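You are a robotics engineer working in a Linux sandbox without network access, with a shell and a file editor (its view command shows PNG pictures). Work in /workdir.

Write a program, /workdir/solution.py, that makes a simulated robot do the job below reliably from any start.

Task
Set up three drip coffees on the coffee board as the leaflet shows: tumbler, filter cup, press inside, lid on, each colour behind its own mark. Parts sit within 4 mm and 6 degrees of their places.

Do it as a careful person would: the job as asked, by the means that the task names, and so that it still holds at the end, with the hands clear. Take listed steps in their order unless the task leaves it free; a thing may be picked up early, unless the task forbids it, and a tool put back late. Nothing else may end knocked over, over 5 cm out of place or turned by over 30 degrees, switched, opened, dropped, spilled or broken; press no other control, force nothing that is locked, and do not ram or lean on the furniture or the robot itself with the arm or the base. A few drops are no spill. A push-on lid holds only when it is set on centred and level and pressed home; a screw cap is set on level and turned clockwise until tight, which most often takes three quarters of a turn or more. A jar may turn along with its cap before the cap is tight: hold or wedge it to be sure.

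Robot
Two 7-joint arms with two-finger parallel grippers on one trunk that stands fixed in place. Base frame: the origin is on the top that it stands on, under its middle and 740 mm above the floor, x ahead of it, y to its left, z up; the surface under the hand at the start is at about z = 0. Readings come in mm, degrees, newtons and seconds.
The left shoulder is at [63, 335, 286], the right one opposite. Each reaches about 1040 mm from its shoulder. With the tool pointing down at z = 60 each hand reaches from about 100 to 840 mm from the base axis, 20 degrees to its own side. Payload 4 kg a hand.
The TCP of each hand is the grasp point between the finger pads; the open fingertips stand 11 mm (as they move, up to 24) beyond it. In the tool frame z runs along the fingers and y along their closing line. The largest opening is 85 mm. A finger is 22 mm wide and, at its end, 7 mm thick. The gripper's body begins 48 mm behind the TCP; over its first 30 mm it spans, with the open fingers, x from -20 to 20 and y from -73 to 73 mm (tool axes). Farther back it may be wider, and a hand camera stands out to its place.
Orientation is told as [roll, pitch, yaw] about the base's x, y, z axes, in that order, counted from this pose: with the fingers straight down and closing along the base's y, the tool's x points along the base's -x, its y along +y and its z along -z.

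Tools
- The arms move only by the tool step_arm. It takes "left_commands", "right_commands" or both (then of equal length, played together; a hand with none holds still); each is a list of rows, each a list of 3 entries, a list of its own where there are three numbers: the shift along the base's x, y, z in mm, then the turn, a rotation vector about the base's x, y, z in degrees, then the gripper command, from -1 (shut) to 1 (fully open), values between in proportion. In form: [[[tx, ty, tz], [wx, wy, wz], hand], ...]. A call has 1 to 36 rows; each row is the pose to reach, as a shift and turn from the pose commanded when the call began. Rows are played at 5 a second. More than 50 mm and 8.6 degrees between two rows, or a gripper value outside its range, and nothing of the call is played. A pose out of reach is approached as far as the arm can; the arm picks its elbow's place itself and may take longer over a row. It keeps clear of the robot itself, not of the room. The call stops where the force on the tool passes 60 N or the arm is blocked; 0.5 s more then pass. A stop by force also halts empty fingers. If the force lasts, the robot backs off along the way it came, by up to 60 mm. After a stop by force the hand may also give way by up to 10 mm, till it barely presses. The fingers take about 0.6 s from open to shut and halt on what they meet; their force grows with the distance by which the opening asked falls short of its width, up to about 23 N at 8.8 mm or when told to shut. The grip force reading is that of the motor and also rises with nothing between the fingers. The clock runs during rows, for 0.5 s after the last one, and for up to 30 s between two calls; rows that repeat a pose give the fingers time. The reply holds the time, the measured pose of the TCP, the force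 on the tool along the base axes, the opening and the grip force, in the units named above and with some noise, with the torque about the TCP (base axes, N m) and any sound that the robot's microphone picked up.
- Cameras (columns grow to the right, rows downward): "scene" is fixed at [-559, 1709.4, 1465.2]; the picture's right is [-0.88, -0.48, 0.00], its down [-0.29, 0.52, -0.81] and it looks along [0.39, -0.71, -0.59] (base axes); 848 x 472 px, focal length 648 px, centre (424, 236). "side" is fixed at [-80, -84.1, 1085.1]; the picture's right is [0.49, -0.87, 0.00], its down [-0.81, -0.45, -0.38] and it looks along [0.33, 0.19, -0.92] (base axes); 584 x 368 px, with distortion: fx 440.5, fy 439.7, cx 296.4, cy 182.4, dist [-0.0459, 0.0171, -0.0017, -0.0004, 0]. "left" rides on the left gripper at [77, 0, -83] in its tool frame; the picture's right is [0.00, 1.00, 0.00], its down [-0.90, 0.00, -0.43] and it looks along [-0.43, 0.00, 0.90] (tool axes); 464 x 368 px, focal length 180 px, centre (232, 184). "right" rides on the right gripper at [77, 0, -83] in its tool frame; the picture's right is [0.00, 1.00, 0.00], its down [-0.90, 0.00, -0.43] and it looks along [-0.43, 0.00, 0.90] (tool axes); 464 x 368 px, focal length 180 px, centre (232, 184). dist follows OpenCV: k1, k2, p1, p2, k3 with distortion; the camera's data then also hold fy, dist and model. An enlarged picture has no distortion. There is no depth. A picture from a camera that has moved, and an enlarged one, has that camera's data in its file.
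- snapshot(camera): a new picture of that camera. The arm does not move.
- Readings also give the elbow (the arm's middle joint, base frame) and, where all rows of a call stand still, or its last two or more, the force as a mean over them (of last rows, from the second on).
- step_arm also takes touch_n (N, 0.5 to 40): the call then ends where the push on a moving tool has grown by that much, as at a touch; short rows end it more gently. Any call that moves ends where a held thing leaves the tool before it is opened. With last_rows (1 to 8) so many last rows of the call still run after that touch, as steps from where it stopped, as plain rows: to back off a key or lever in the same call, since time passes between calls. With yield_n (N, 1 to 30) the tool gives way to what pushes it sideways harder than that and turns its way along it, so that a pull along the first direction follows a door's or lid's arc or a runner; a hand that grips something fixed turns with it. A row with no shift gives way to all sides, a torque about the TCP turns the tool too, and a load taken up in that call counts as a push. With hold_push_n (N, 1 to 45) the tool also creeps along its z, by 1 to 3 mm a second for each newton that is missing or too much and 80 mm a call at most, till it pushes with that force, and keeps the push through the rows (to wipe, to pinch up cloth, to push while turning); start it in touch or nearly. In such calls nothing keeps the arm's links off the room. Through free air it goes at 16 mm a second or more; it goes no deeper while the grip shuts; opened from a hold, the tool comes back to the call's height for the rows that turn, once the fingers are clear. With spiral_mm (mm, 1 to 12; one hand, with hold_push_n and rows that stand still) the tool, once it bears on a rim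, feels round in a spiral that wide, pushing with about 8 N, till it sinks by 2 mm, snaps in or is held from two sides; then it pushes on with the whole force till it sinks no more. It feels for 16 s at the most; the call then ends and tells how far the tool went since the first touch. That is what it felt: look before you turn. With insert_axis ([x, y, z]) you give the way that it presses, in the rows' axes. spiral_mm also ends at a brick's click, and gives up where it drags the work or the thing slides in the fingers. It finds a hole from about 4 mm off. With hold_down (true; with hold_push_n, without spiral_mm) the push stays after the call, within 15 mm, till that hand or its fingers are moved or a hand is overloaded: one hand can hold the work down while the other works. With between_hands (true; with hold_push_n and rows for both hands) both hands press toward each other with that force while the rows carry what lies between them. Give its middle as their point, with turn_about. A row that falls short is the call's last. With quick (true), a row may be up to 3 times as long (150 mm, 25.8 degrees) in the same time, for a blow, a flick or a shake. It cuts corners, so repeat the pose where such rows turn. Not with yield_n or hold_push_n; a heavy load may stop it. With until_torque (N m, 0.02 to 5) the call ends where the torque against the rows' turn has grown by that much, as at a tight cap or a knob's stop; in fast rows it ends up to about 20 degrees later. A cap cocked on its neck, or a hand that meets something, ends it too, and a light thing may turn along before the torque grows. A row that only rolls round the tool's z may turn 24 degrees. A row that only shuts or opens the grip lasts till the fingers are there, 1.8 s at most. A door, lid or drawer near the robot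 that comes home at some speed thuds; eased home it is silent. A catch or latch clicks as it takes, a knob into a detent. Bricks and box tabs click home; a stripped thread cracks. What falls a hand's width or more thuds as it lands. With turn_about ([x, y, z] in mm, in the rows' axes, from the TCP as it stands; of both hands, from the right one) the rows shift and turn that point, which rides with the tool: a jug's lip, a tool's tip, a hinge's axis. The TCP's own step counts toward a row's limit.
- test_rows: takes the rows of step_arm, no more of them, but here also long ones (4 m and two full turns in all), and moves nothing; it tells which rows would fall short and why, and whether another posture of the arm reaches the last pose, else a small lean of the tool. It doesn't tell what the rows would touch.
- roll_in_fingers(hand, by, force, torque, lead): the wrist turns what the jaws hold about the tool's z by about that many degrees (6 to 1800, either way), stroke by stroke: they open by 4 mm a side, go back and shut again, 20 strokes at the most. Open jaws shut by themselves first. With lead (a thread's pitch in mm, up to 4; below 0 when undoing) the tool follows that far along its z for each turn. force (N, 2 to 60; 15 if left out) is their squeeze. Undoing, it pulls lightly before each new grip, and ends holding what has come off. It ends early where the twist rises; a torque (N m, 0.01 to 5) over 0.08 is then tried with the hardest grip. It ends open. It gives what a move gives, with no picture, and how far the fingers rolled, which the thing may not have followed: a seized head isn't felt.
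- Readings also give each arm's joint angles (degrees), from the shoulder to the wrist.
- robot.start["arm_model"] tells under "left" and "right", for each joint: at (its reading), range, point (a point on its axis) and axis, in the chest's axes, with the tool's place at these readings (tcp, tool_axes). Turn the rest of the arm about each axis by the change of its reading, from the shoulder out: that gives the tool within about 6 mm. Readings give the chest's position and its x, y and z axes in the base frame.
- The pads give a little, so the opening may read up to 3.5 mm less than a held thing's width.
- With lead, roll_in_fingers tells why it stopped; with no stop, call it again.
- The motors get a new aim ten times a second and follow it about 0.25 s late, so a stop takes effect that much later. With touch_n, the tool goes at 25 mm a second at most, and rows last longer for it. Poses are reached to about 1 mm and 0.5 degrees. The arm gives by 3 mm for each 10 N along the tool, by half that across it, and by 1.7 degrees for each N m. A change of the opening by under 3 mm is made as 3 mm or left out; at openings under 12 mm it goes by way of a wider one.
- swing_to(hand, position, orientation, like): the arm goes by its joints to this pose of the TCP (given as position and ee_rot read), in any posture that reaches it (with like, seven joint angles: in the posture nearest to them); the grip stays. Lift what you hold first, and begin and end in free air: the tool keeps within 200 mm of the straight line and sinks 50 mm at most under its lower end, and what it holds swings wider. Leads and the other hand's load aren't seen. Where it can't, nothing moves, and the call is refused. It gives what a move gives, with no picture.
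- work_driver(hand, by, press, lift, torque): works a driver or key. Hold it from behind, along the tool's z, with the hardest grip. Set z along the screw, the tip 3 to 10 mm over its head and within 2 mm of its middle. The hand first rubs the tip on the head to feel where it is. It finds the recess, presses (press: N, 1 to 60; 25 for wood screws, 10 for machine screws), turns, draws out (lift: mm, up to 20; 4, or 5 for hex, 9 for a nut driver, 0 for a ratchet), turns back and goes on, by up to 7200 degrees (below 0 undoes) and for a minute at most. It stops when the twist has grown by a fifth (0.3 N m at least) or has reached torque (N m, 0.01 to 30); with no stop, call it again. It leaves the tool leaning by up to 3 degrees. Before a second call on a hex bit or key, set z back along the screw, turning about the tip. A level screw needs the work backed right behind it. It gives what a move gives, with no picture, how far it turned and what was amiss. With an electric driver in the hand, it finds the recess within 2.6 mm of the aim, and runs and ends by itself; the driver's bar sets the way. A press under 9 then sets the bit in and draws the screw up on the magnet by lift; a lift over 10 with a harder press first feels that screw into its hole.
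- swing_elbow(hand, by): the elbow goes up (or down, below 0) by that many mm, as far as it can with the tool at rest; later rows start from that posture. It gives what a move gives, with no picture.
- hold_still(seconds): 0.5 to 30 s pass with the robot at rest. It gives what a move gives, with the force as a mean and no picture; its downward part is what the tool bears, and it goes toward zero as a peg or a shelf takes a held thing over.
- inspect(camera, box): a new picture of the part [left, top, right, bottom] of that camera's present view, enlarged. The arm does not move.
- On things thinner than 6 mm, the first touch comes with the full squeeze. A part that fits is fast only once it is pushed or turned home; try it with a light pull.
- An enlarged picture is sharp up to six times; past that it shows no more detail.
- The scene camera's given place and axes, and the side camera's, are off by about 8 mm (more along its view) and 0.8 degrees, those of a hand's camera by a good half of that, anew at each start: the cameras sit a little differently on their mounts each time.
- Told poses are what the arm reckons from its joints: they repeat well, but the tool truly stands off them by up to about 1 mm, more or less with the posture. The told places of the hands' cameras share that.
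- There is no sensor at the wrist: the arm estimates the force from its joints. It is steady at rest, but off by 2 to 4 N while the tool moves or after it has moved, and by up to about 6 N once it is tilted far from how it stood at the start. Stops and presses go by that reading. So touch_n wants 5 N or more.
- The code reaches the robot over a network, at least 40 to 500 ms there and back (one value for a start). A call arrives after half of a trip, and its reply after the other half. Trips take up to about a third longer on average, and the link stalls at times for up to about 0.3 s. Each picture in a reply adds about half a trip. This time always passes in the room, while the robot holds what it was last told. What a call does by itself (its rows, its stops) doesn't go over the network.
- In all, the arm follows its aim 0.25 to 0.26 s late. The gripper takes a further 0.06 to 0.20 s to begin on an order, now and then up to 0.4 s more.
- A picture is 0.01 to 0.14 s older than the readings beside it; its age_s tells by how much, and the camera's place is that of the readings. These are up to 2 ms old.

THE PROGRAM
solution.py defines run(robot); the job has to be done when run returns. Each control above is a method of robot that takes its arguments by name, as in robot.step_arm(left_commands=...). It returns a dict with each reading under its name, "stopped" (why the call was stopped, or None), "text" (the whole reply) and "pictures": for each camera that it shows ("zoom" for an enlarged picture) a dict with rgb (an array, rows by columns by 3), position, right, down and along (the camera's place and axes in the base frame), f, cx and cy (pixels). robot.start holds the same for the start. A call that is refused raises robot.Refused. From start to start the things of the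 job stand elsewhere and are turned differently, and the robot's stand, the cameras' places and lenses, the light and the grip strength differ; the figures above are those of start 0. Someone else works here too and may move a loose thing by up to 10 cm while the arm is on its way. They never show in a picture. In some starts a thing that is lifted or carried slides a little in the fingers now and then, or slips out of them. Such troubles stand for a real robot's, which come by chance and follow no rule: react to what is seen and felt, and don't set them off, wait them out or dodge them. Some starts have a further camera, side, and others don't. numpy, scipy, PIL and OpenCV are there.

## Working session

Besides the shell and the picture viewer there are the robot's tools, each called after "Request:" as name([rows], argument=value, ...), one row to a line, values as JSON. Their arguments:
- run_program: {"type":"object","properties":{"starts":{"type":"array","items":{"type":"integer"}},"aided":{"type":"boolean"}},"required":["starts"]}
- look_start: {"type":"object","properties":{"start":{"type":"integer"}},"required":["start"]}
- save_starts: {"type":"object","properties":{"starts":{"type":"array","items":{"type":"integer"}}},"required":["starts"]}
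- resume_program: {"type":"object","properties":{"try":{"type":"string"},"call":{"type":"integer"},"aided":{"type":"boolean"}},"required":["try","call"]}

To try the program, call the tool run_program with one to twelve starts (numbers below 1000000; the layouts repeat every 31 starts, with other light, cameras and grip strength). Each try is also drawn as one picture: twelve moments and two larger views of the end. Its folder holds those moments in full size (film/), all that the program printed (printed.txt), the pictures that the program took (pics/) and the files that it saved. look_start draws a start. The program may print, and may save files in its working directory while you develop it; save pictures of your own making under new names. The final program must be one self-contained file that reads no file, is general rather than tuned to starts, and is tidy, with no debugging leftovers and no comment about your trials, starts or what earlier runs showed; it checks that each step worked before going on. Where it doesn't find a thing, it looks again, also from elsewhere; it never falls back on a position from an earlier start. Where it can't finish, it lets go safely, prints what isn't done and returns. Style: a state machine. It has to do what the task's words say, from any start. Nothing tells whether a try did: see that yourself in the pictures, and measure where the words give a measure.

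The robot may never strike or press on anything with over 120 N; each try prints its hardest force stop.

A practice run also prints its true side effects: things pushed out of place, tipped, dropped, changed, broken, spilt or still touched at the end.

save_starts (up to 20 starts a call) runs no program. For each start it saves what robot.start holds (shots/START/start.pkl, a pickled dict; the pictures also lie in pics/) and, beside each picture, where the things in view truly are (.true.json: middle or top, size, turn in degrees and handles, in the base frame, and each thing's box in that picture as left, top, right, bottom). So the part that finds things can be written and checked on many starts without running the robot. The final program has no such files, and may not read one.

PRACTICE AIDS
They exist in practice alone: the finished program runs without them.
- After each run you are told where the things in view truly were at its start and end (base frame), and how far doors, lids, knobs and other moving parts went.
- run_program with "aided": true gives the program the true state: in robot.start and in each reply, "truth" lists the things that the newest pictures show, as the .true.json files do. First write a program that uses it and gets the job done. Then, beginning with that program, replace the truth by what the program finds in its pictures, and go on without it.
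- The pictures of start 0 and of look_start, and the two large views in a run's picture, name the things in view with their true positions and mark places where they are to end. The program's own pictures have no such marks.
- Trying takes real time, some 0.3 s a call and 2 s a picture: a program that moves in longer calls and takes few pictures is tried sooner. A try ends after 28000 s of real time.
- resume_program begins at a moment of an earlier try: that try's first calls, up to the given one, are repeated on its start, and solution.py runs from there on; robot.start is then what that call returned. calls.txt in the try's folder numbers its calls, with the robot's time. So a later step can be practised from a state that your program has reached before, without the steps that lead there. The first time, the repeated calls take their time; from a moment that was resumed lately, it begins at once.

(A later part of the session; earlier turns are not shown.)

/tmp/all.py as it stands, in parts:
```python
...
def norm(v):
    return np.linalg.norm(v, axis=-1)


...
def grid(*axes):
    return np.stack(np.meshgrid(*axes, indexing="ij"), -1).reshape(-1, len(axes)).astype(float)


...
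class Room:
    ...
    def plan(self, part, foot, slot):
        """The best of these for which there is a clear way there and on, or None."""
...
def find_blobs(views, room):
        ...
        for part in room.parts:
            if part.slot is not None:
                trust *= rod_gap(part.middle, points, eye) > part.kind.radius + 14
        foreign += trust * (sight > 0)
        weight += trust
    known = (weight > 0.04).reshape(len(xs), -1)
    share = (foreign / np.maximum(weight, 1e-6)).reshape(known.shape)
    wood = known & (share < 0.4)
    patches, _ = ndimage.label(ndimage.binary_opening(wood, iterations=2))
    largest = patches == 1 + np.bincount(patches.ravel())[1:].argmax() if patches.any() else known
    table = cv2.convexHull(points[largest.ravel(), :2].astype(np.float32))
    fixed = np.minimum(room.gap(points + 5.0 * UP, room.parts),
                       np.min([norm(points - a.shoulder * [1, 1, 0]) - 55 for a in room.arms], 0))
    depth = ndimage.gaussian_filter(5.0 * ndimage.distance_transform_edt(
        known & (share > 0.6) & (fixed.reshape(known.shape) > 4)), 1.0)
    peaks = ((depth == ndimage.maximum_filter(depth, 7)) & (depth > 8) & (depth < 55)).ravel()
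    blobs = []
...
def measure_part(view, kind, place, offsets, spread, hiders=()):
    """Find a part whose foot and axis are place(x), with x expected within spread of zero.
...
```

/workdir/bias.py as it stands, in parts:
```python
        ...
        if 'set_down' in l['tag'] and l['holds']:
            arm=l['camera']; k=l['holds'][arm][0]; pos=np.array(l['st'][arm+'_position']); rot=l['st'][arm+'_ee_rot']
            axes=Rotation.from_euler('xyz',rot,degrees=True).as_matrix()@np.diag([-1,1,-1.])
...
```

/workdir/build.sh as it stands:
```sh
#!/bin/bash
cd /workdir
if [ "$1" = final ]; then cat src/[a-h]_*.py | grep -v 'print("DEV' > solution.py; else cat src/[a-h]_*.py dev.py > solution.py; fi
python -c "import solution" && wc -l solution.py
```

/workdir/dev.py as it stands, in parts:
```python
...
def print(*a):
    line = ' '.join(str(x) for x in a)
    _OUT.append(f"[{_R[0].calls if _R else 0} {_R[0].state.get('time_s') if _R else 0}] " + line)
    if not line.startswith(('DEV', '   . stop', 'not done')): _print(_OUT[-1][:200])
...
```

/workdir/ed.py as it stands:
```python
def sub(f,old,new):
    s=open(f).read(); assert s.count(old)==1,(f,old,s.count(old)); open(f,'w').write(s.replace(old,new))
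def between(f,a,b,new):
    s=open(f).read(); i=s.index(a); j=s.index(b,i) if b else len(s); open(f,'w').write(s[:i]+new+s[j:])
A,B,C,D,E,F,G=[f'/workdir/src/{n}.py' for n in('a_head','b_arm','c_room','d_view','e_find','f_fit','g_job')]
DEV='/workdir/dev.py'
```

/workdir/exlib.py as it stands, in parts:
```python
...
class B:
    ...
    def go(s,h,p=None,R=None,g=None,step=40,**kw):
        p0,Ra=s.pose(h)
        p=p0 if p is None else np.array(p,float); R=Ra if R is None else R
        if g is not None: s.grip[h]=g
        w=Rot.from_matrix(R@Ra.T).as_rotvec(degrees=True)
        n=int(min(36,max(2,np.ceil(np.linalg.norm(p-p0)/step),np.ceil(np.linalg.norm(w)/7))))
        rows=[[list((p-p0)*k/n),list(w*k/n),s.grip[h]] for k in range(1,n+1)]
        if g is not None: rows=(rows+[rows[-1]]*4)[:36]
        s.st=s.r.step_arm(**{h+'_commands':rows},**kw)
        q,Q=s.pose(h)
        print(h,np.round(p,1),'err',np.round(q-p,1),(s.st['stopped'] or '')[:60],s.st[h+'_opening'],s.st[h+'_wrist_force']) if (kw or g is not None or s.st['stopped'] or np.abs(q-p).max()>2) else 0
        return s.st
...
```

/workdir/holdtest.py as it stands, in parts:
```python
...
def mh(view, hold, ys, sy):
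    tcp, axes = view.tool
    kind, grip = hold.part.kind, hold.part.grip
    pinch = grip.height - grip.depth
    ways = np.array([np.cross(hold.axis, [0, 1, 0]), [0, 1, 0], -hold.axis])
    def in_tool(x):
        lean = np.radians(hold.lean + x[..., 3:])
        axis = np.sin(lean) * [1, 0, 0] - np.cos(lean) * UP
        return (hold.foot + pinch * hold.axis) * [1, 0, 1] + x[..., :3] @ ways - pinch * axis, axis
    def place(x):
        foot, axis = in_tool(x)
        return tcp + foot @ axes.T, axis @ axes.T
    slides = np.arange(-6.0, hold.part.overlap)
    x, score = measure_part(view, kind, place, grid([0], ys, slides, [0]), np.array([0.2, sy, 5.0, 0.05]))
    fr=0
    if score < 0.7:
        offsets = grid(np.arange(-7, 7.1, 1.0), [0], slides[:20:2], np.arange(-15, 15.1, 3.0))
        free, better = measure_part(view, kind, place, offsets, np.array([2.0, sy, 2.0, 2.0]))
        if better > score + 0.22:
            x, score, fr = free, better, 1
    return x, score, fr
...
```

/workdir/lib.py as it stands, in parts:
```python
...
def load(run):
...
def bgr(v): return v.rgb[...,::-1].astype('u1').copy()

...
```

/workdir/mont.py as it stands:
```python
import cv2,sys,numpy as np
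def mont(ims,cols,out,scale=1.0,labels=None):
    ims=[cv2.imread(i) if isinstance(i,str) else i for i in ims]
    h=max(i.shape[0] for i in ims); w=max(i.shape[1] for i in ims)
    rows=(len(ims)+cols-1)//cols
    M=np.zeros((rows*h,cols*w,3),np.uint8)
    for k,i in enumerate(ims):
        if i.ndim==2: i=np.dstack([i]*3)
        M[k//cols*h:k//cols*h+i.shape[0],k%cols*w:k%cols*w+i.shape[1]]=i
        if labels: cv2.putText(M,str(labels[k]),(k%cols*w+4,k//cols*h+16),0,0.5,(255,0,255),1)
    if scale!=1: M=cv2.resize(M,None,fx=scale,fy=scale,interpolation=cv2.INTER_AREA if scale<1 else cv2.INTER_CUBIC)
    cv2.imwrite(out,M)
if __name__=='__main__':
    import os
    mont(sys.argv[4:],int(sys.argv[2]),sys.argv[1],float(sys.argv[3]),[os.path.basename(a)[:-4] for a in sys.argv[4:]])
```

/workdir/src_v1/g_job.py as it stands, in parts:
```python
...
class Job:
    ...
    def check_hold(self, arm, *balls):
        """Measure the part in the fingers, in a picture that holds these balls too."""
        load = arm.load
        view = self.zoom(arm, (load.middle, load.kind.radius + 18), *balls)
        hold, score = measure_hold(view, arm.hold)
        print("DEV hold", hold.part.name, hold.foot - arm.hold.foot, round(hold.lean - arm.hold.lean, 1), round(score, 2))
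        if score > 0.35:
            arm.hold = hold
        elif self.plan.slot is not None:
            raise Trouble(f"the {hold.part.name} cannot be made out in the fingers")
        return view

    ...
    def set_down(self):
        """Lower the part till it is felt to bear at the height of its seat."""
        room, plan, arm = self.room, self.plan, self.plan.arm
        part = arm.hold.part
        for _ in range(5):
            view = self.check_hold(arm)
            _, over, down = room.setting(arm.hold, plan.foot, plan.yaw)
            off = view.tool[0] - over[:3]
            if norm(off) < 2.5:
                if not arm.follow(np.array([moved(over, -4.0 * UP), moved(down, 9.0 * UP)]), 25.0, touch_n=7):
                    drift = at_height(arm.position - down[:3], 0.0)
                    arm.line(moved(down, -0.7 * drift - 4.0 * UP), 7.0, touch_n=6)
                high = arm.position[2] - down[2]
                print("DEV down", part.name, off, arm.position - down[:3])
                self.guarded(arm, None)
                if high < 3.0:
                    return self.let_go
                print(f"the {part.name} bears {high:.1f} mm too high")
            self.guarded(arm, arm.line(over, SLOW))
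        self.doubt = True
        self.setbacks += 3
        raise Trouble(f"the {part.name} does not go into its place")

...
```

```bash
cd /workdir && cat > p.py <<'EOF'
from ed import *
sub(F,'''    slides = np.arange(-6.0, hold.part.overlap)
    x, score = measure_part(view, kind, place, grid([0], [0], slides, [0]), np.array([0.2, 0.4, 5.0, 0.05]))
    if score < 0.7:
        offsets = grid(np.arange(-7, 7.1, 1.0), [0], slides[:20:2], np.arange(-15, 15.1, 3.0))
        free, better = measure_part(view, kind, place, offsets, np.array([2.0, 0.4, 2.0, 2.0]))
''','''    slides = np.arange(-6.0, hold.part.overlap)
    offsets = grid([0], np.arange(-3, 3.1), slides, [0])
    x, score = measure_part(view, kind, place, offsets, np.array([0.2, 2.0, 5.0, 0.05]))
    if score < 0.7:
        offsets = grid(np.arange(-7, 7.1), [0], slides[:20:2], np.arange(-15, 15.1, 3.0))
        free, better = measure_part(view, kind, place, offsets, np.array([2.0, 1.0, 2.0, 2.0]))
''')
sub(G,'''        for _ in range(5):
            view = self.check_hold(arm)
''','''        for attempt in range(5):
            view = self.check_hold(arm)
''')
sub(G,'''                if high < 3.0:
''','''                if high < 3.0 + (2.0 * attempt if plan.slot is None else 0.0):
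''')
sub(G,'''        """Lower the part till it is felt to bear at the height of its seat."""
''','''        """Lower the part till it is felt to bear at the height of its seat; on the table, a rough height will do."""
''')
EOF
python p.py; cat runs/01[6-9]*/dev.txt runs/02[02]*/dev.txt | grep "DEV hold" | awk '{print $NF}' | sort -n | head -30 | tr '\n' ' '; echo; grep -H "DEV hold" runs/01[6-9]*/dev.txt runs/02[02]*/dev.txt | awk '$NF<0.55' | head -30; ./build.sh
```

```text
0.36 0.42 0.44 0.45 0.49 0.51 0.56 0.56 0.57 0.58 0.59 0.59 0.59 0.6 0.6 0.6 0.6 0.61 0.61 0.62 0.62 0.63 0.63 0.63 0.63 0.63 0.63 0.64 0.64 0.64 
runs/018_start104/dev.txt:[144 238.0] DEV hold tumbler [-1.6 -0.2 -1.8] 0.1 0.44
runs/019_start108/dev.txt:[144 256.6] DEV hold tumbler [0.  0.1 0.5] 0.1 0.45
runs/019_start109/dev.txt:[126 222.6] DEV hold tumbler [-0.1  1.1 -0.1] 0.0 0.51
runs/022_start1001/dev.txt:[183 358.4] DEV hold red cup [ 0.2  0.6 -1.4] 0.0 0.36
runs/022_start1001/dev.txt:[317 625.8] DEV hold press [-0.1 -0.  -0.8] 0.0 0.42
runs/022_start1001/dev.txt:[319 629.2] DEV hold press [-0.  -0.   1.1] -0.0 0.49
1966 solution.py
```

```bash
cd /workdir && sed -i 's/        if score > 0.35:/        if score > 0.4:/' src/g_job.py && grep -n "score > 0.4:" src/g_job.py && ./build.sh
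```

```text
94:        if score > 0.4:
1966 solution.py
```

Request:
run_program(starts=[116,117,118,119,120,121], aided=true)

```text
start 116: the program ran to its end; ended at 908 s after 448 calls; force stops 0; side effects: none; picture: runs/023_start116/film.png
truly, at the start (base frame, mm): coffee board middle [260.0, 130.0, 11.0], turned -90.0 degrees; milk tumbler middle [379.0, 323.0, 39.0], turned -79.0 degrees; filter cup middle [498.0, -182.0, 33.0], turned -126.0 degrees; filter press middle [237.0, 360.0, 15.0], turned 153.0 degrees; filter lid middle [215.0, -329.0, 15.0], turned -78.0 degrees; milk tumbler middle [363.0, 427.0, 39.0], turned 52.0 degrees; filter cup middle [361.0, -333.0, 33.0], turned -70.0 degrees; filter press middle [216.0, 457.0, 15.0], turned -120.0 degrees; filter lid middle [286.0, -107.0, 15.0], turned 165.0 degrees; milk tumbler middle [349.0, 552.0, 39.0], turned -90.0 degrees; filter cup middle [441.0, -46.0, 33.0], turned -75.0 degrees; filter press middle [261.0, 593.0, 15.0], turned -108.0 degrees; filter lid middle [136.0, -68.0, 15.0], turned -108.0 degrees; leaflet middle [566.0, 242.0, 133.0], turned -85.0 degrees
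truly, at the end (base frame, mm): coffee board middle [260.0, 130.0, 11.0], turned -90.0 degrees; milk tumbler middle [269.0, 25.0, 51.0], turned -139.0 degrees; filter cup middle [268.0, 236.0, 117.0], turned -79.0 degrees; filter press middle [268.0, 26.0, 127.0], turned 138.0 degrees; filter lid middle [268.0, 236.0, 159.0], turned -93.0 degrees; milk tumbler middle [267.0, 130.0, 51.0], turned -24.0 degrees; filter cup middle [267.0, 131.0, 117.0], turned -119.0 degrees; filter press middle [267.0, 131.0, 127.0], turned 135.0 degrees; filter lid middle [267.0, 131.0, 159.0], turned 165.0 degrees; milk tumbler middle [267.0, 236.0, 51.0], turned 166.0 degrees; filter cup middle [268.0, 26.0, 117.0], turned -60.0 degrees; filter press middle [268.0, 235.0, 127.0], turned 162.0 degrees; filter lid middle [268.0, 26.0, 159.0], turned -138.0 degrees
[197 396.2] take: the silver cup is not between the fingers
[203 407.4] the silver cup is not where it was
[244 498.8] align: the place for the gold cup is not where it was
[448 907.3] three drip coffees are set up
[448 907.3] dev: calls 448 pictures 113 robot time 907.3 cpu 71

start 117: the program ran to its end; ended at 667 s after 388 calls; force stops 0; side effects: none; picture: runs/023_start117/film.png
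truly, at the start (base frame, mm): coffee board middle [261.0, -120.0, 11.0], turned 34.0 degrees; milk tumbler middle [441.0, 76.0, 39.0], turned -78.0 degrees; filter cup middle [468.0, -512.0, 33.0], turned -96.0 degrees; filter press middle [164.0, 87.0, 15.0], turned -76.0 degrees; filter lid middle [138.0, -471.0, 15.0], turned -113.0 degrees; milk tumbler middle [373.0, 171.0, 39.0], turned 11.0 degrees; filter cup middle [357.0, -661.0, 33.0], turned -88.0 degrees; filter press middle [292.0, 118.0, 15.0], turned -104.0 degrees; filter lid middle [220.0, -377.0, 15.0], turned -67.0 degrees; milk tumbler middle [348.0, 257.0, 39.0], turned 16.0 degrees; filter cup middle [374.0, -377.0, 33.0], turned -71.0 degrees; filter press middle [161.0, 166.0, 15.0], turned -52.0 degrees; filter lid middle [360.0, -484.0, 15.0], turned -84.0 degrees; leaflet middle [585.0, -217.0, 133.0], turned -82.0 degrees
truly, at the end (base frame, mm): coffee board middle [261.0, -120.0, 11.0], turned 34.0 degrees; milk tumbler middle [171.0, -172.0, 51.0], turned -122.0 degrees; filter cup middle [170.0, -172.0, 117.0], turned 39.0 degrees; filter press middle [171.0, -173.0, 127.0], turned -61.0 degrees; filter lid middle [170.0, -172.0, 159.0], turned 67.0 degrees; milk tumbler middle [257.0, -114.0, 51.0], turned -49.0 degrees; filter cup middle [257.0, -113.0, 117.0], turned 48.0 degrees; filter press middle [258.0, -114.0, 127.0], turned -134.0 degrees; filter lid middle [256.0, -114.0, 159.0], turned 23.0 degrees; milk tumbler middle [344.0, -54.0, 51.0], turned -75.0 degrees; filter cup middle [344.0, -54.0, 117.0], turned -11.0 degrees; filter press middle [345.0, -54.0, 127.0], turned -111.0 degrees; filter lid middle [345.0, -54.0, 159.0], turned 20.0 degrees
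[388 666.9] three drip coffees are set up
[388 666.9] dev: calls 388 pictures 94 robot time 666.9 cpu 49

start 118: the program ran to its end; ended at 1501 s after 896 calls; force stops 0; side effects: none; picture: runs/023_start118/film.png
truly, at the start (base frame, mm): coffee board middle [230.0, 42.0, 11.0], turned -78.0 degrees; milk tumbler middle [435.0, 276.0, 39.0], turned -64.0 degrees; filter cup middle [389.0, -334.0, 33.0], turned -105.0 degrees; filter press middle [181.0, 277.0, 15.0], turned 54.0 degrees; filter lid middle [155.0, -423.0, 15.0], turned -84.0 degrees; milk tumbler middle [352.0, 351.0, 39.0], turned -89.0 degrees; filter cup middle [281.0, -487.0, 33.0], turned 20.0 degrees; filter press middle [207.0, 369.0, 15.0], turned -90.0 degrees; filter lid middle [302.0, -189.0, 15.0], turned -94.0 degrees; milk tumbler middle [405.0, 464.0, 39.0], turned -148.0 degrees; filter cup middle [400.0, -178.0, 33.0], turned -81.0 degrees; filter press middle [249.0, 459.0, 15.0], turned -69.0 degrees; filter lid middle [185.0, -288.0, 15.0], turned -54.0 degrees; leaflet middle [589.0, -53.0, 133.0], turned -97.0 degrees
truly, at the end (base frame, mm): coffee board middle [230.0, 42.0, 11.0], turned -78.0 degrees; milk tumbler middle [260.0, -58.0, 51.0], turned -109.0 degrees; filter cup middle [217.0, 147.0, 117.0], turned -45.0 degrees; filter press middle [259.0, -59.0, 127.0], turned 9.0 degrees; filter lid middle [155.0, -423.0, 15.0], turned -84.0 degrees; milk tumbler middle [239.0, 45.0, 51.0], turned -164.0 degrees; filter cup middle [75.0, -48.0, 34.0], turned -54.0 degrees; filter press middle [70.0, 30.0, 14.0], turned -62.0 degrees; filter lid middle [302.0, -189.0, 15.0], turned -94.0 degrees; milk tumbler middle [217.0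, 147.0, 51.0], turned 121.0 degrees; filter cup middle [260.0, -58.0, 117.0], turned -67.0 degrees; filter press middle [380.0, 460.0, 15.0], turned -84.0 degrees; filter lid middle [185.0, -288.0, 15.0], turned -54.0 degrees
[167 306.8] take: the red cup is not between the fingers
[173 316.6] the red cup is not where it was
[289 535.3] the press is not where it was
[408 723.0] align: the place for the press is not where it was
[435 763.4] the gold cup is not where it was
[510 872.0] no clear way to bring a cup to the board
[627 1061.4] no clear way to bring a cup to the board
[741 1244.4] no clear way to bring a cup to the board
[856 1427.5] no clear way to bring a cup to the board
[896 1500.4] dev: calls 896 pictures 225 robot time 1500.4 cpu 192

start 119: the program ran to its end; ended at 686 s after 381 calls; force stops 0; side effects: none; picture: runs/023_start119/film.png
truly, at the start (base frame, mm): coffee board middle [231.0, -16.0, 11.0], turned -92.0 degrees; milk tumbler middle [355.0, 102.0, 39.0], turned -136.0 degrees; filter cup middle [373.0, -358.0, 33.0], turned -116.0 degrees; filter press middle [219.0, 214.0, 15.0], turned -111.0 degrees; filter lid middle [169.0, -428.0, 15.0], turned -80.0 degrees; milk tumbler middle [362.0, 202.0, 39.0], turned -72.0 degrees; filter cup middle [412.0, -488.0, 33.0], turned 129.0 degrees; filter press middle [238.0, 310.0, 15.0], turned -66.0 degrees; filter lid middle [262.0, -249.0, 15.0], turned -81.0 degrees; milk tumbler middle [451.0, 418.0, 39.0], turned -85.0 degrees; filter cup middle [392.0, -201.0, 33.0], turned -110.0 degrees; filter press middle [235.0, 391.0, 15.0], turned -68.0 degrees; filter lid middle [152.0, -291.0, 15.0], turned -96.0 degrees; leaflet middle [545.0, 103.0,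 133.0], turned -94.0 degrees
truly, at the end (base frame, mm): coffee board middle [231.0, -16.0, 11.0], turned -92.0 degrees; milk tumbler middle [235.0, -121.0, 51.0], turned -166.0 degrees; filter cup middle [245.0, 89.0, 117.0], turned -41.0 degrees; filter press middle [234.0, -122.0, 127.0], turned -141.0 degrees; filter lid middle [245.0, 90.0, 159.0], turned 70.0 degrees; milk tumbler middle [240.0, -17.0, 51.0], turned -118.0 degrees; filter cup middle [240.0, -17.0, 117.0], turned -171.0 degrees; filter press middle [240.0, -17.0, 127.0], turned -81.0 degrees; filter lid middle [240.0, -16.0, 159.0], turned -36.0 degrees; milk tumbler middle [244.0, 88.0, 51.0], turned -160.0 degrees; filter cup middle [234.0, -122.0, 117.0], turned -82.0 degrees; filter press middle [245.0, 88.0, 127.0], turned -83.0 degrees; filter lid middle [235.0, -122.0, 159.0], turned -66.0 degrees
[381 685.9] three drip coffees are set up
[381 685.9] dev: calls 381 pictures 94 robot time 685.9 cpu 54

start 120: the program ran to its end; ended at 717 s after 384 calls; force stops 0; side effects: none; picture: runs/023_start120/film.png
truly, at the start (base frame, mm): coffee board middle [286.0, -20.0, 11.0], turned -19.0 degrees; milk tumbler middle [416.0, 161.0, 39.0], turned -76.0 degrees; filter cup middle [364.0, -419.0, 33.0], turned -72.0 degrees; filter press middle [193.0, 130.0, 15.0], turned 83.0 degrees; filter lid middle [135.0, -446.0, 15.0], turned -59.0 degrees; milk tumbler middle [389.0, 254.0, 39.0], turned -104.0 degrees; filter cup middle [485.0, -507.0, 33.0], turned -72.0 degrees; filter press middle [338.0, 130.0, 15.0], turned -180.0 degrees; filter lid middle [225.0, -281.0, 15.0], turned -52.0 degrees; milk tumbler middle [414.0, 386.0, 39.0], turned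 -103.0 degrees; filter cup middle [366.0, -238.0, 33.0], turned -99.0 degrees; filter press middle [247.0, 342.0, 15.0], turned -64.0 degrees; filter lid middle [235.0, -442.0, 15.0], turned -70.0 degrees; leaflet middle [624.0, -72.0, 133.0], turned -90.0 degrees
truly, at the end (base frame, mm): coffee board middle [286.0, -20.0, 11.0], turned -19.0 degrees; milk tumbler middle [189.0, 22.0, 51.0], turned -106.0 degrees; filter cup middle [188.0, 23.0, 117.0], turned 19.0 degrees; filter press middle [388.0, -46.0, 127.0], turned 113.0 degrees; filter lid middle [187.0, 22.0, 159.0], turned 106.0 degrees; milk tumbler middle [389.0, -46.0, 51.0], turned -135.0 degrees; filter cup middle [288.0, -13.0, 117.0], turned 64.0 degrees; filter press middle [187.0, 22.0, 127.0], turned 148.0 degrees; filter lid middle [288.0, -12.0, 159.0], turned -8.0 degrees; milk tumbler middle [289.0, -12.0, 51.0], turned 167.0 degrees; filter cup middle [388.0, -46.0, 117.0], turned -69.0 degrees; filter press middle [287.0, -13.0, 127.0], turned -94.0 degrees; filter lid middle [388.0, -45.0, 159.0], turned 36.0 degrees
[226 434.5] the press is not where it was
[384 716.6] three drip coffees are set up
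[384 716.6] dev: calls 384 pictures 97 robot time 716.6 cpu 51

start 121: the program ran to its end; ended at 771 s after 381 calls; force stops 0; side effects: none; picture: runs/023_start121/film.png
truly, at the start (base frame, mm): coffee board middle [241.0, 89.0, 11.0], turned 166.0 degrees; milk tumbler middle [435.0, 259.0, 39.0], turned -72.0 degrees; filter cup middle [413.0, -306.0, 33.0], turned -87.0 degrees; filter press middle [165.0, 254.0, 15.0], turned -96.0 degrees; filter lid middle [283.0, -429.0, 15.0], turned -52.0 degrees; milk tumbler middle [362.0, 360.0, 39.0], turned -88.0 degrees; filter cup middle [395.0, -463.0, 33.0], turned 166.0 degrees; filter press middle [264.0, 292.0, 15.0], turned 85.0 degrees; filter lid middle [343.0, -78.0, 15.0], turned -79.0 degrees; milk tumbler middle [485.0, 411.0, 39.0], turned -69.0 degrees; filter cup middle [245.0, -68.0, 33.0], turned -80.0 degrees; filter press middle [223.0, 477.0, 15.0], turned 4.0 degrees; filter lid middle [202.0, -261.0, 15.0], turned -83.0 degrees; leaflet middle [591.0, -20.0, 133.0], turned -86.0 degrees
truly, at the end (base frame, mm): coffee board middle [241.0, 89.0, 11.0], turned 166.0 degrees; milk tumbler middle [137.0, 107.0, 51.0], turned -162.0 degrees; filter cup middle [342.0, 56.0, 117.0], turned -27.0 degrees; filter press middle [341.0, 57.0, 127.0], turned -126.0 degrees; filter lid middle [341.0, 56.0, 159.0], turned 68.0 degrees; milk tumbler middle [341.0, 57.0, 51.0], turned -148.0 degrees; filter cup middle [239.0, 82.0, 117.0], turned -75.0 degrees; filter press middle [138.0, 107.0, 127.0], turned 25.0 degrees; filter lid middle [238.0, 82.0, 159.0], turned -64.0 degrees; milk tumbler middle [238.0, 81.0, 51.0], turned -144.0 degrees; filter cup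 middle [137.0, 107.0, 117.0], turned -49.0 degrees; filter press middle [239.0, 82.0, 127.0], turned -130.0 degrees; filter lid middle [137.0, 106.0, 159.0], turned -52.0 degrees
[381 770.5] three drip coffees are set up
[381 770.5] dev: calls 381 pictures 95 robot time 770.5 cpu 49
```

```bash
cd /workdir && python finalerr.py runs/023_start*; sed -n '1,400p' runs/023_start118/dev.txt | awk -F'[][ ]' '$2>=150 && $2<=530' | cut -c1-220 | head -150
```

```text
023_start116 worst ('tumbler', 0) 1.4 tilt 0 
023_start117 worst ('press', 0) 1.8 tilt 0 
023_start119 worst ('lid', 0) 2.7 tilt 0 [array([ 1.3, -0.7]), array([2.3, 0.3]), array([ 2.3, -0.7]), array([2.3, 1.3])]
023_start120 worst ('press', 0) 2.3 tilt 0 
023_start121 worst ('lid', 1) 1.3 tilt 0 
tumbler slot rms 1.04 [1.3 1.4 1.5 1.5]
cup slot rms 1.18 [1.4 1.5 1.8 2.4] | parent rms 1.13 [1.4 1.4 1.4 1.4]
press slot rms 1.47 [1.7 1.8 2.3 2.4] | parent rms 0.93 [1.4 1.4 1.4 1.4]
lid slot rms 1.35 [1.6 1.6 2.3 2.7] | parent rms 0.93 [1.  1.  1.4 1.4]
[150 271.9] DEV hold tumbler [ 0.1  0.2 -0.2] 0.1 0.74
[150 271.9] DEV board [0.4 0.1 0. ] 1.0
[152 274.9] DEV hold tumbler [-0.1 -0.   0.2] 0.0 0.75
[154 280.1]    . stop 154 280.1 stopped in row 11 (left hand): the force on the tool changed by as much as was asked; the commanded pose now l [217.1, 146.5, 72.9] [146.5, -565.2, 359.7] []
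[154 280.1] DEV down tumbler [0.3 0.2 0.1] [-0.5 -0.6 -0.8]
[157 284.5] DEV seat tumbler [0.2 0.6 0.3] 0.4 0.92
[167 306.8] DEV take red cup right [ 400.1 -178.1    0. ] [-4.8  4.6  0. ] 0.06 [ 0.2 -0.   0.1]
[167 306.8] take: the red cup is not between the fingers
[173 316.6] the red cup is not where it was
[182 329.0] DEV blob [ 435. -105.   12.] ('red cup', array([428.6, -94.3,   0. ]))
[183 329.0] DEV blob [ 310. -190.   12.] ('gold lid', array([ 301.2, -188.5,    0. ]))
[189 343.3] DEV take red cup right [428.7 -94.    0. ] [ 0.4 -0.   0. ] 0.98 [-0.1 -0.7 -0.3]
[190 345.8] DEV grip red cup 56.3
[195 354.3] DEV hold red cup [-0.5 -0.1  0.3] -0.1 0.98
[195 354.3] DEV under tumbler [-1.4  0.5  0. ] [-1.2  1.4  0. ] 0.92
[197 357.4] DEV hold red cup [ 0.  -0.  -0.1] 0.0 0.99
[199 362.5]    . stop 199 362.5 stopped in row 11 (right hand): the force on the tool changed by as much as was asked; the commanded pose now  [184.3, 545.3, 359.2] [260.1, -57.2, 134.0] []
[199 362.5] DEV down red cup [ 0.1  0.4 -0.5] [0.3 0.2 0.3]
[202 366.7] DEV seat red cup [-0.7 -0.2 -0.3] 0.1 0.98
[208 378.4] DEV take silver cup right [ 388.5 -334.5    0. ] [0.3 0.  0. ] 1.0 [ 0.2  0.1 -0.3]
[209 380.8] DEV grip silver cup 55.3
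[215 394.7] DEV hold silver cup [-0.1 -0.   0.2] 0.2 0.94
[215 394.7] DEV under tumbler [-0.6 -0.1  0. ] [-0.5  0.5  0. ] 0.92
[217 397.7] DEV hold silver cup [-0.1  0.  -0.1] 0.1 0.99
[219 403.0]    . stop 219 403.0 stopped in row 12 (right hand): the force on the tool changed by as much as was asked; the commanded pose now  [184.3, 545.3, 359.2] [217.3, 147.5, 133.9] []
[219 403.0] DEV down silver cup [-0.4 -0.5  0.2] [ 0.2 -0.   0.4]
[222 407.1] DEV seat silver cup [-0.7 -0.3 -0.1] 0.1 0.98
[228 421.1] DEV take gold cup right [ 280.5 -487.5    0. ] [0.1 0.3 0. ] 0.98 [-0.   0.6  0.7]
[229 423.5] DEV grip gold cup 56.0
[236 440.8] DEV hold gold cup [ 0.2 -0.  -0.1] -0.1 0.95
[236 440.8] DEV under tumbler [-0.7  0.3  0. ] [-0.6  0.8  0. ] 1.0
[238 443.8] DEV hold gold cup [ 0.   0.  -0.1] 0.0 0.99
[240 448.9]    . stop 240 448.9 stopped in row 12 (right hand): the force on the tool changed by as much as was asked; the commanded pose now  [184.3, 545.3, 359.2] [238.5, 44.9, 134.4] []
[240 448.9] DEV down gold cup [-0.  -0.3 -0.2] [0.4 0.3 0.2]
[243 453.2] DEV seat gold cup [-0.4  0.1  0.2] 0.1 1.0
[249 462.7] DEV take press right [181.3 276.6   0. ] [-0.2  0.1  0. ] 0.99 [-0.2  0.9 -0.2]
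[250 464.7] DEV grip press 14.4
[254 472.9] DEV hold press [-0.1 -0.1  0.1] 0.0 0.99
[254 472.9] DEV under red cup [-0.1 -0.   0. ] [-1.8  0.8  0. ] 0.94
[256 475.7] DEV hold press [-0.1  0.   0.1] 0.0 0.91
[258 482.1]    . stop 258 482.1 stopped in row 12 (right hand): the force on the tool changed by as much as was asked; the commanded pose now  [184.3, 545.3, 359.2] [262.2, -58.7, 155.7] []
[258 482.1] DEV down press [ 0.1 -0.3  0.2] [-0.1  0.2 -0. ]
[261 486.2] DEV seat press [-0.1 -0.3  0.1] 0.0 0.79
[267 498.7] DEV take press right [206.2 368.7   0. ] [0.  0.1 0. ] 0.94 [ 0.4 -0.1  0.3]
[268 500.5] DEV grip press 14.4
[273 510.6] DEV hold press [ 0.  -0.  -0.1] 0.0 0.96
[273 510.6] DEV under gold cup [0.1 0.  0. ] [-0.8  1.   0. ] 0.89
[275 513.4] DEV hold press [ 0.4  0.  -0.3] -0.0 0.92
[277 519.8]    . stop 277 519.8 stopped in row 12 (right hand): the force on the tool changed by as much as was asked; the commanded pose now  [184.3, 545.3, 359.2] [238.8, 42.0, 156.1] []
[277 519.8] DEV down press [0.2 0.2 0.2] [0.5 0.4 0.5]
[280 524.4] DEV seat press [-1.5 -0.1  0. ] 0.7 0.21
[285 530.3] DEV seat press [6.9 3.6 0.1] 8.1 0.42
[289 535.3] DEV seat press [-4.5 -1.1  1.5] 3.8 0.29
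[289 535.3] the press is not where it was
[301 553.0] DEV blob [395. -30.  12.] None
[304 556.2] DEV blob [395. -30.  12.] None
[307 561.2] DEV blob [ 65. 120.  12.] None
[311 566.2] DEV blob [ 65. 120.  12.] None
[315 572.1] DEV blob [ 410. -130.   12.] None
[319 577.0] DEV blob [ 410. -130.   12.] None
[326 584.6] DEV stray press [395. -30.   0.] [337.6  25.6  15. ] 120 0.45
[337 605.0] DEV stray press [ 65. 120.   0.] [40.6 60.8 11.1] 115 0.48
[350 630.4] DEV stray press [ 410. -130.    0.] [ 463.8 -122.    13. ] 119 0.45
[357 640.8] DEV stray press [238.2  45.1 150. ] [208.2  11.5 189.5] 90 0.45
[368 660.3] DEV stray press [216.3 147.2 150. ] [247.5 172.4 169. ] 118 0.32
[375 668.5] DEV stray press [258.7 -57.8 150. ] [290.5 -36.2 161.6] 65 0.32
[383 678.6] DEV stray press [231.2  42.5   0. ] [217.6 101.5  26.6] 69 0.32
[390 689.4] DEV stray press [209.6 145.3   0. ] [187.  197.5  27.1] 105 0.38
[397 699.4] DEV stray press [252.7 -60.2   0. ] [ 260.1 -122.    34.5] 80 0.28
[403 712.9] DEV take press left [249.9 459.6   0. ] [0.3 0.1 0. ] 1.0 [0.3 0.1 0.3]
[404 715.2] DEV grip press 14.0
[408 723.0] DEV hold press [ 0.   0.2 -0.1] 0.0 0.74
[408 723.0] DEV under gold cup [ 5.3 -5.4  0. ] [ 4.4 -4.4  0. ] 0.18
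[408 723.0] align: the place for the press is not where it was
[412 730.5] DEV hold press [-0.1  0.   0.7] 0.0 0.95
[414 733.2] DEV hold press [-0. -0. -0.] -0.0 1.0
[416 738.1]    . stop 416 738.1 stopped in row 11 (left hand): the force on the tool changed by as much as was asked; the commanded pose now l [383.5, 460.8, 43.2] [146.3, -563.8, 359.7] []
[416 738.1] DEV down press [-0.4 -0.   0.8] [ 0.4 -0.2 -0.8]
[424 749.9] DEV seat silver cup [ 0.4  0.1 -0.5] 0.2 0.89
[428 755.5] DEV seat gold cup [-0.5 -5.2  0.7] 0.4 0.15
[431 758.4] DEV seat gold cup [-1.3  1.  -0.4] 1.6 0.06
[435 763.4] DEV seat gold cup [ 2.5  1.5 -0.2] 0.4 0.04
[435 763.4] the gold cup is not where it was
[436 763.4] DEV seat tumbler [-0.1  1.4  0.1] 0.4 0.93
[440 768.5] DEV seat press [ 0.7 -0.2  0. ] 0.2 0.91
[449 780.2] DEV blob [ 65. -60.  12.] None
[453 785.9] DEV blob [ 65. -60.  12.] None
[462 801.2] DEV stray cup [ 65. -60.   0.] [ 78.6 -48.2  27.2] 101 0.85
[462 801.2] DEV stray press [ 65. -60.   0.] [ 32.  -59.4  27.5] 70 0.49
[470 816.2] DEV stray press [238.4  45.   90. ] [257.   75.  115.5] 91 0.27
[478 826.4] DEV stray press [231.2  42.5   0. ] [278.   99.5  54.5] 84 0.51
[486 838.8] DEV stray press [216.3 147.2 150. ] [246.9 173.  168.6] 62 0.3
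[494 848.6] DEV stray press [258.7 -57.8 150. ] [286.3 -31.4 167.6] 66 0.32
[502 859.9] DEV stray press [209.6 145.3   0. ] [141.8 211.3  29. ] 123 0.32
[510 872.0] DEV stray press [252.7 -60.2   0. ] [194.3   2.2  36.1] 123 0.41
[510 872.0] no clear way to bring a cup to the board
```

View /workdir/runs/023_start118/film.png

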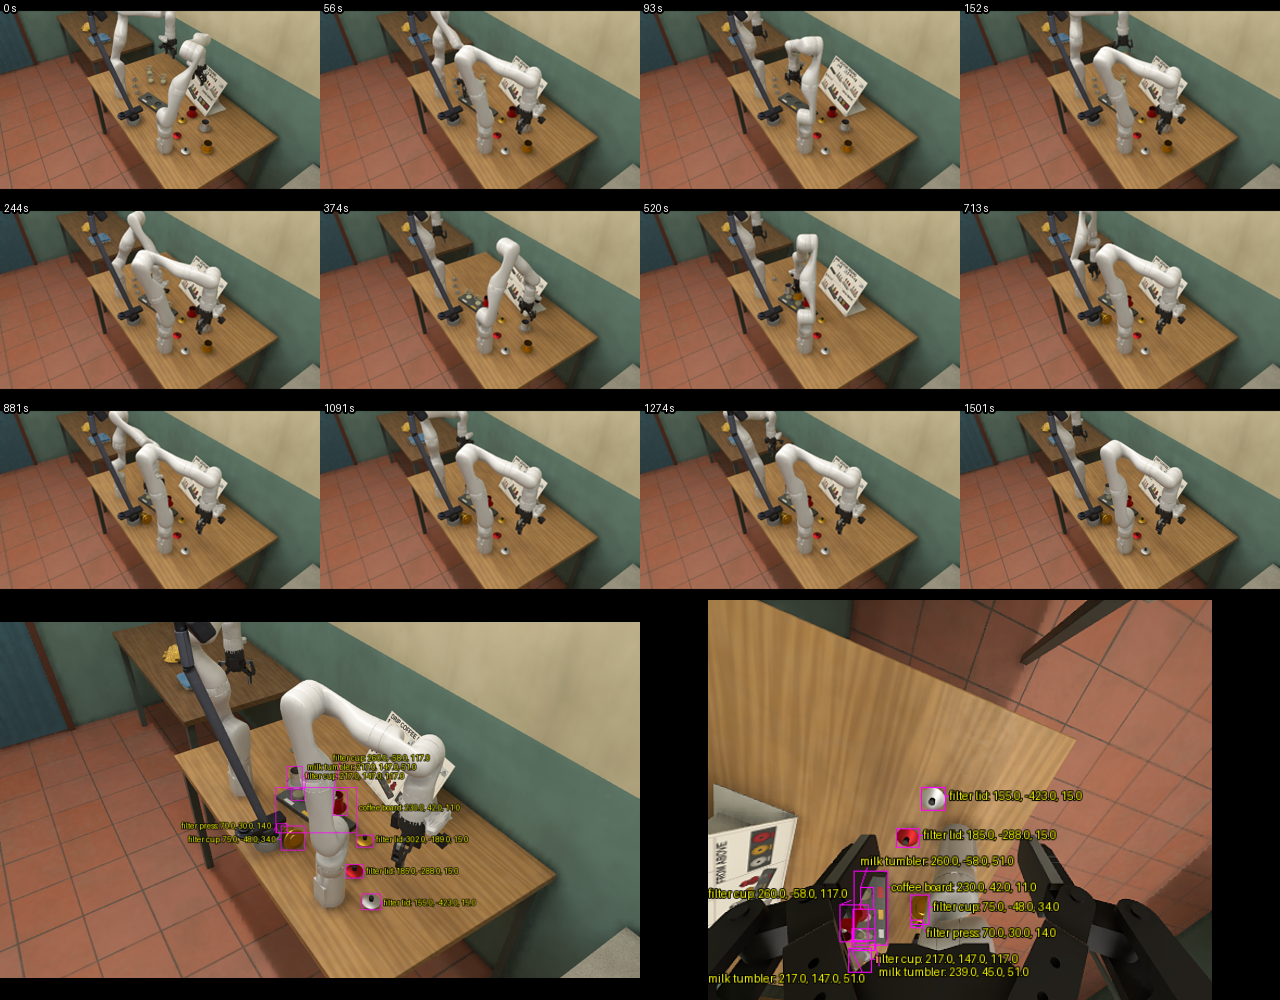

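```bash
cd /workdir && cat pic.py; grep -nE "^ *(27[0-9]|28[0-2])[ :.]" runs/023_start118/calls.txt | cut -c1-300; python - <<'EOF'
from lib import *
arms,V,L=load('023_start118')
ims=[]
for v in V:
    if 266<=v.log['call']<=290:
        print(v.log['call'],v.log['tag'],v.arm.name,v.log['st'][v.arm.name+'_position'],v.log['st'][v.arm.name+'_ee_rot'],v.log['st'][v.arm.name+'_opening'],v.log['st'][v.arm.name+'_wrist_force'])
        for t in v.log['truth'] or []:
            if ('cup' in t['name'] or 'press' in t['name']) and np.linalg.norm(np.array(t['centre'][:2])-[238,45])<200: print('    ',t['name'],t['centre'],t.get('tilt'))
        im=bgr(v); cv2.putText(im,str(v.log['call']),(4,20),0,.7,(255,255,255),2); ims.append(im)
mont(ims,3,'v/a.png',1.0)
EOF
```

```text
from lib import *
run=sys.argv[1]; calls=[int(c) for c in sys.argv[2].split(',')]; word=sys.argv[3] if len(sys.argv)>3 else None
arms,V,L=load(run); ims=[]
for c in calls:
    v=min(V,key=lambda v:abs(v.log['call']-c)); im=bgr(v); cv2.putText(im,f"{v.log['call']} {v.log['tag'][:40]}",(4,360),0,.45,(255,255,255)); ims.append(im)
    if word: print(v.log['call'],[(t['centre'],t['tilt']) for t in v.log['truth'] or [] if word in t['name']])
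mont(ims,min(4,len(ims)),'v/a.png',.9 if len(ims)>3 else 1.1)
270:270 504.4 s swing_elbow
271:271 505.1 s test_rows
272:272 510.6 s step_arm
273:273 510.8 s inspect
274:274 513.4 s step_arm
275:275 513.6 s inspect
276:276 516.8 s step_arm
277:277 519.8 s step_arm
278:278 521.9 s step_arm
279:279 524.4 s step_arm
280:280 524.6 s inspect
281:281 526.8 s step_arm
282:282 527.1 s test_rows
267 zoom<take<run<run<run right [208.4, 366.5, 43.5] [0.2, 7.8, -59.9] 36.0 [0.5, -0.9, 1.2]
     filter cup [217.0, 147.0, 117.0] 0
     filter press [259.0, -58.0, 127.0] 0
     filter cup [239.0, 45.0, 117.0] 0
     filter cup [260.0, -58.0, 117.0] 0
273 zoom<check_hold<align<run<run right [238.0, -2.8, 225.5] [-0.3, 8.1, -89.8] 14.4 [0.5, 0.5, -2.0]
     filter cup [217.0, 147.0, 117.0] 0
     filter press [259.0, -58.0, 127.0] 0
     filter cup [239.0, 45.0, 117.0] 0
     filter press [238.0, 0.0, 196.0] 1
     filter cup [260.0, -58.0, 117.0] 0
275 zoom<check_hold<set_down<run<run right [239.0, 42.4, 203.4] [0.1, 7.8, -90.3] 14.4 [1.5, -0.6, 0.4]
     filter cup [217.0, 147.0, 117.0] 0
     filter press [259.0, -58.0, 127.0] 0
     filter cup [239.0, 45.0, 117.0] 0
     filter press [239.0, 45.0, 174.0] 0
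     filter cup [260.0, -58.0, 117.0] 0
280 zoom<watch<look_at_seat<verify<check right [238.4, 41.2, 225.8] [0.1, 7.9, -89.8] 19.3 [1.0, -0.8, -1.7]
     filter cup [217.0, 147.0, 117.0] 0
     filter press [259.0, -58.0, 127.0] 0
     filter cup [238.0, 45.0, 187.0] 0
     filter press [238.0, 44.0, 196.0] 0
     filter cup [260.0, -58.0, 117.0] 0
285 zoom<watch<look_at_seat<verify<check right [318.5, 5.0, 236.6] [-0.2, 0.1, -90.1] 33.7 [0.0, -1.6, -0.1]
     filter cup [217.0, 147.0, 117.0] 0
     filter press [259.0, -58.0, 127.0] 0
     filter cup [317.0, 2.0, 198.0] 11
     filter press [318.0, 3.0, 209.0] 11
     filter cup [260.0, -58.0, 117.0] 0
289 zoom<watch<look_at_seat<verify<check right [198.3, -34.6, 236.7] [0.2, 0.0, -75.1] 34.4 [0.5, -1.4, -1.4]
     filter cup [217.0, 147.0, 117.0] 0
     filter press [259.0, -58.0, 127.0] 0
     filter cup [198.0, -39.0, 197.0] 11
     filter press [198.0, -37.0, 208.0] 11
     filter cup [260.0, -58.0, 117.0] 0
```

View /workdir/v/a.png

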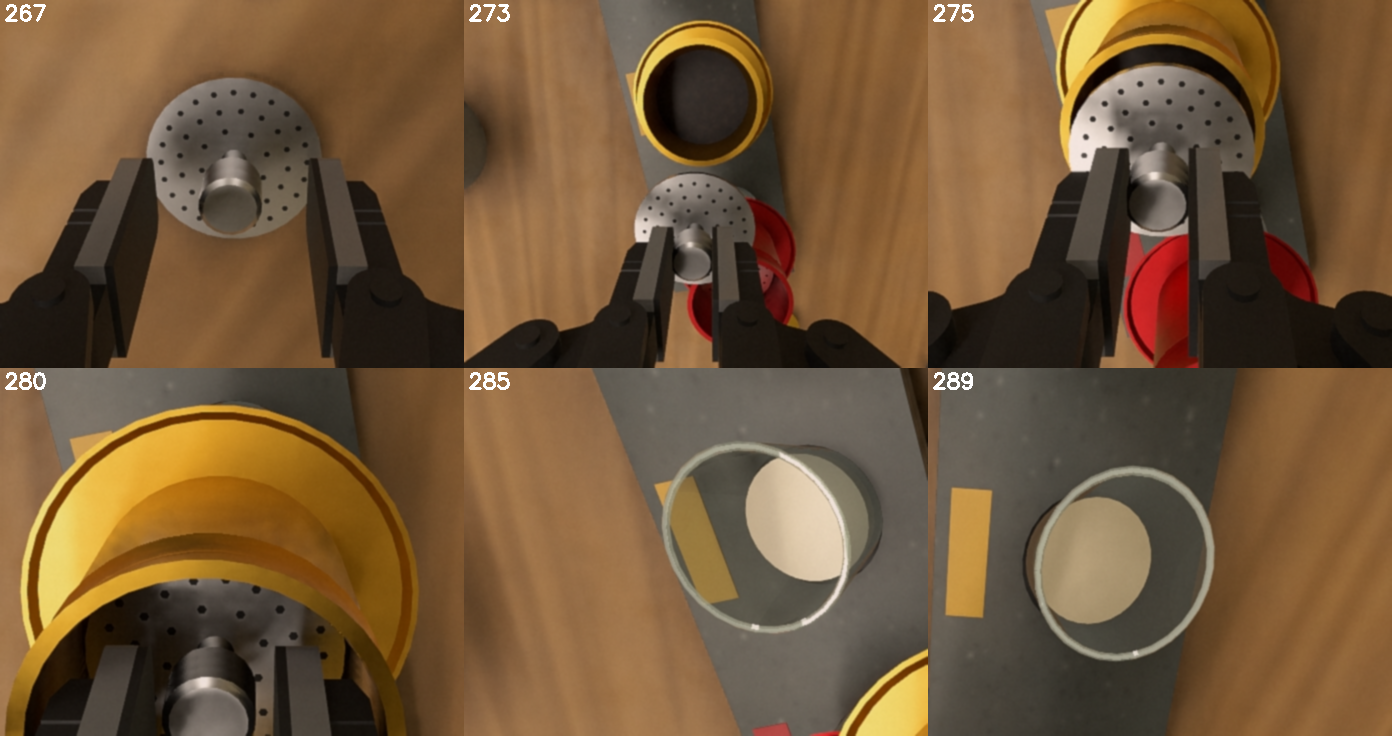

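```bash
cd /workdir && sed -n 274,281p runs/023_start118/calls.txt; ls runs/023_start118 runs/023_start118/pics | head -20; python - <<'EOF'
from lib import *
arms,V,L=load('023_start118')
ims=[]
for v in V:
    if v.log['call'] in (261,280):
        print({k:x for k,x in v.log['st'].items() if k.startswith('right')})
        im=(255*(v.rgb/255)**.6)[...,::-1].astype('u1').copy(); ims.append(im)
mont(ims,2,'v/a.png',1.6)
import glob
for run in sorted(glob.glob('runs/0[12]*/log.pkl'))[-26:]:
    L=pickle.load(open(run,'rb')); o=[]
    for l in L[1:]:
        if l['tag'].startswith('zoom<watch<look_at_seat<verify<check'):
            n=l['camera']; s=l['st']
            if s[n+'_opening']<24: o.append((s[n+'_opening'],s[n+'_grasp_force'],round(s[n+'_ee_rot'][1])))
    print(run[5:-8],o)
EOF
```

```text
274 513.4 s step_arm
275 513.6 s inspect
276 516.8 s step_arm
277 519.8 s step_arm
278 521.9 s step_arm
279 524.4 s step_arm
280 524.6 s inspect
281 526.8 s step_arm
runs/023_start118:
calls.txt
dev.txt
film
film.png
log.pkl
pics
printed.txt
solution.py

runs/023_start118/pics:
000_left.json
000_left.png
000_right.json
000_right.png
000_scene.json
000_scene.png
000_side.json
000_side.png
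007_left.json
{'right_position': [262.2, -58.3, 225.3], 'right_ee_rot': [-0.4, -8.1, 165.0], 'right_wrist_force': [0.8, -1.2, -2.3], 'right_moment': [0.13, 0.07, -0.23], 'right_opening': 18.7, 'right_grasp_force': 0.0, 'right_joint angles': [39.8, 12.4, -8.0, 109.5, -6.4, 61.8, -59.4], 'right_elbow': [132.0, -277.0, 697.1], 'right_mean force': [0.42, -0.2, -0.8]}
{'right_position': [238.4, 41.2, 225.8], 'right_ee_rot': [0.1, 7.9, -89.8], 'right_wrist_force': [1.0, -0.8, -1.7], 'right_moment': [-0.01, 0.31, -0.16], 'right_opening': 19.3, 'right_grasp_force': 0.0, 'right_joint angles': [53.8, 14.7, -9.4, 106.3, -1.4, 52.1, 28.2], 'right_elbow': [126.9, -248.0, 693.2], 'right_mean force': [1.29, -1.4, 0.51]}
016_start28 [(19.9, 0.1, -8), (18.8, 0.1, -8), (18.8, 0.2, -8)]
016_start29 []
016_start30 [(18.7, 0.0, -8), (18.7, 0.1, -8), (18.7, 0.1, 0)]
018_start101 [(18.9, 0.0, -8), (18.9, 0.1, -8), (18.9, 0.1, -8)]
018_start102 [(19.2, 0.0, -8), (19.2, 0.1, -8), (19.2, 0.0, 0)]
018_start103 [(19.2, 0.0, -8), (19.2, 0.0, 0), (19.2, 0.1, 0)]
018_start104 [(18.9, 0.0, -8), (18.9, 0.1, -8), (19.2, 0.1, 0)]
018_start105 [(0.0, 34.3, -8), (18.7, 0.0, -8), (18.7, 0.0, 0)]
019_start106 [(19.2, 0.1, -8), (19.2, 0.0, 0), (18.8, 0.1, -8)]
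019_start107 [(19.3, 0.0, -8), (19.3, 0.0, 8), (19.3, 0.1, -8)]
019_start108 [(19.2, 0.1, -8), (19.2, 0.0, -8), (19.2, 0.1, 8)]
019_start109 [(18.7, 0.0, -8), (18.7, 0.0, -8), (18.7, 0.0, -8)]
020_start110 [(19.2, 0.1, 0), (19.2, 0.0, -8), (18.9, 0.0, 8)]
020_start111 [(18.8, 0.1, 8), (18.8, 0.0, -8), (20.0, 0.1, 0)]
020_start112 [(19.2, 0.1, 0), (19.2, 0.1, -8), (18.9, 0.1, -8)]
020_start113 [(20.0, 0.1, 0), (18.8, 0.1, -8), (19.6, 0.0, -8)]
020_start114 [(18.8, 0.0, 0), (18.8, 0.0, -8), (18.8, 0.2, -8)]
020_start115 [(19.2, 0.0, -8), (19.2, 0.1, 0), (19.2, 0.1, -8)]
022_start1001 [(18.7, 0.0, 8), (19.1, 0.1, -8), (18.7, 0.0, 0)]
022_start1007 [(18.9, 0.1, -8), (18.9, 0.1, -8), (18.9, 0.1, 8)]
023_start116 [(17.6, 0.0, 8), (18.8, 0.1, -8), (18.8, 0.1, 0)]
023_start117 [(19.2, 0.0, -8), (19.2, 0.0, 0), (19.2, 0.1, 0)]
023_start118 [(18.7, 0.0, -8), (19.3, 0.0, 8)]
023_start119 [(19.8, 0.2, -8), (18.9, 0.0, 0), (18.9, 0.0, 8)]
023_start120 [(19.2, 0.1, -8), (18.9, 0.1, 0), (19.5, 0.0, 8)]
023_start121 [(18.8, 0.0, -8), (18.8, 0.1, -8), (18.8, 0.1, -8)]
```

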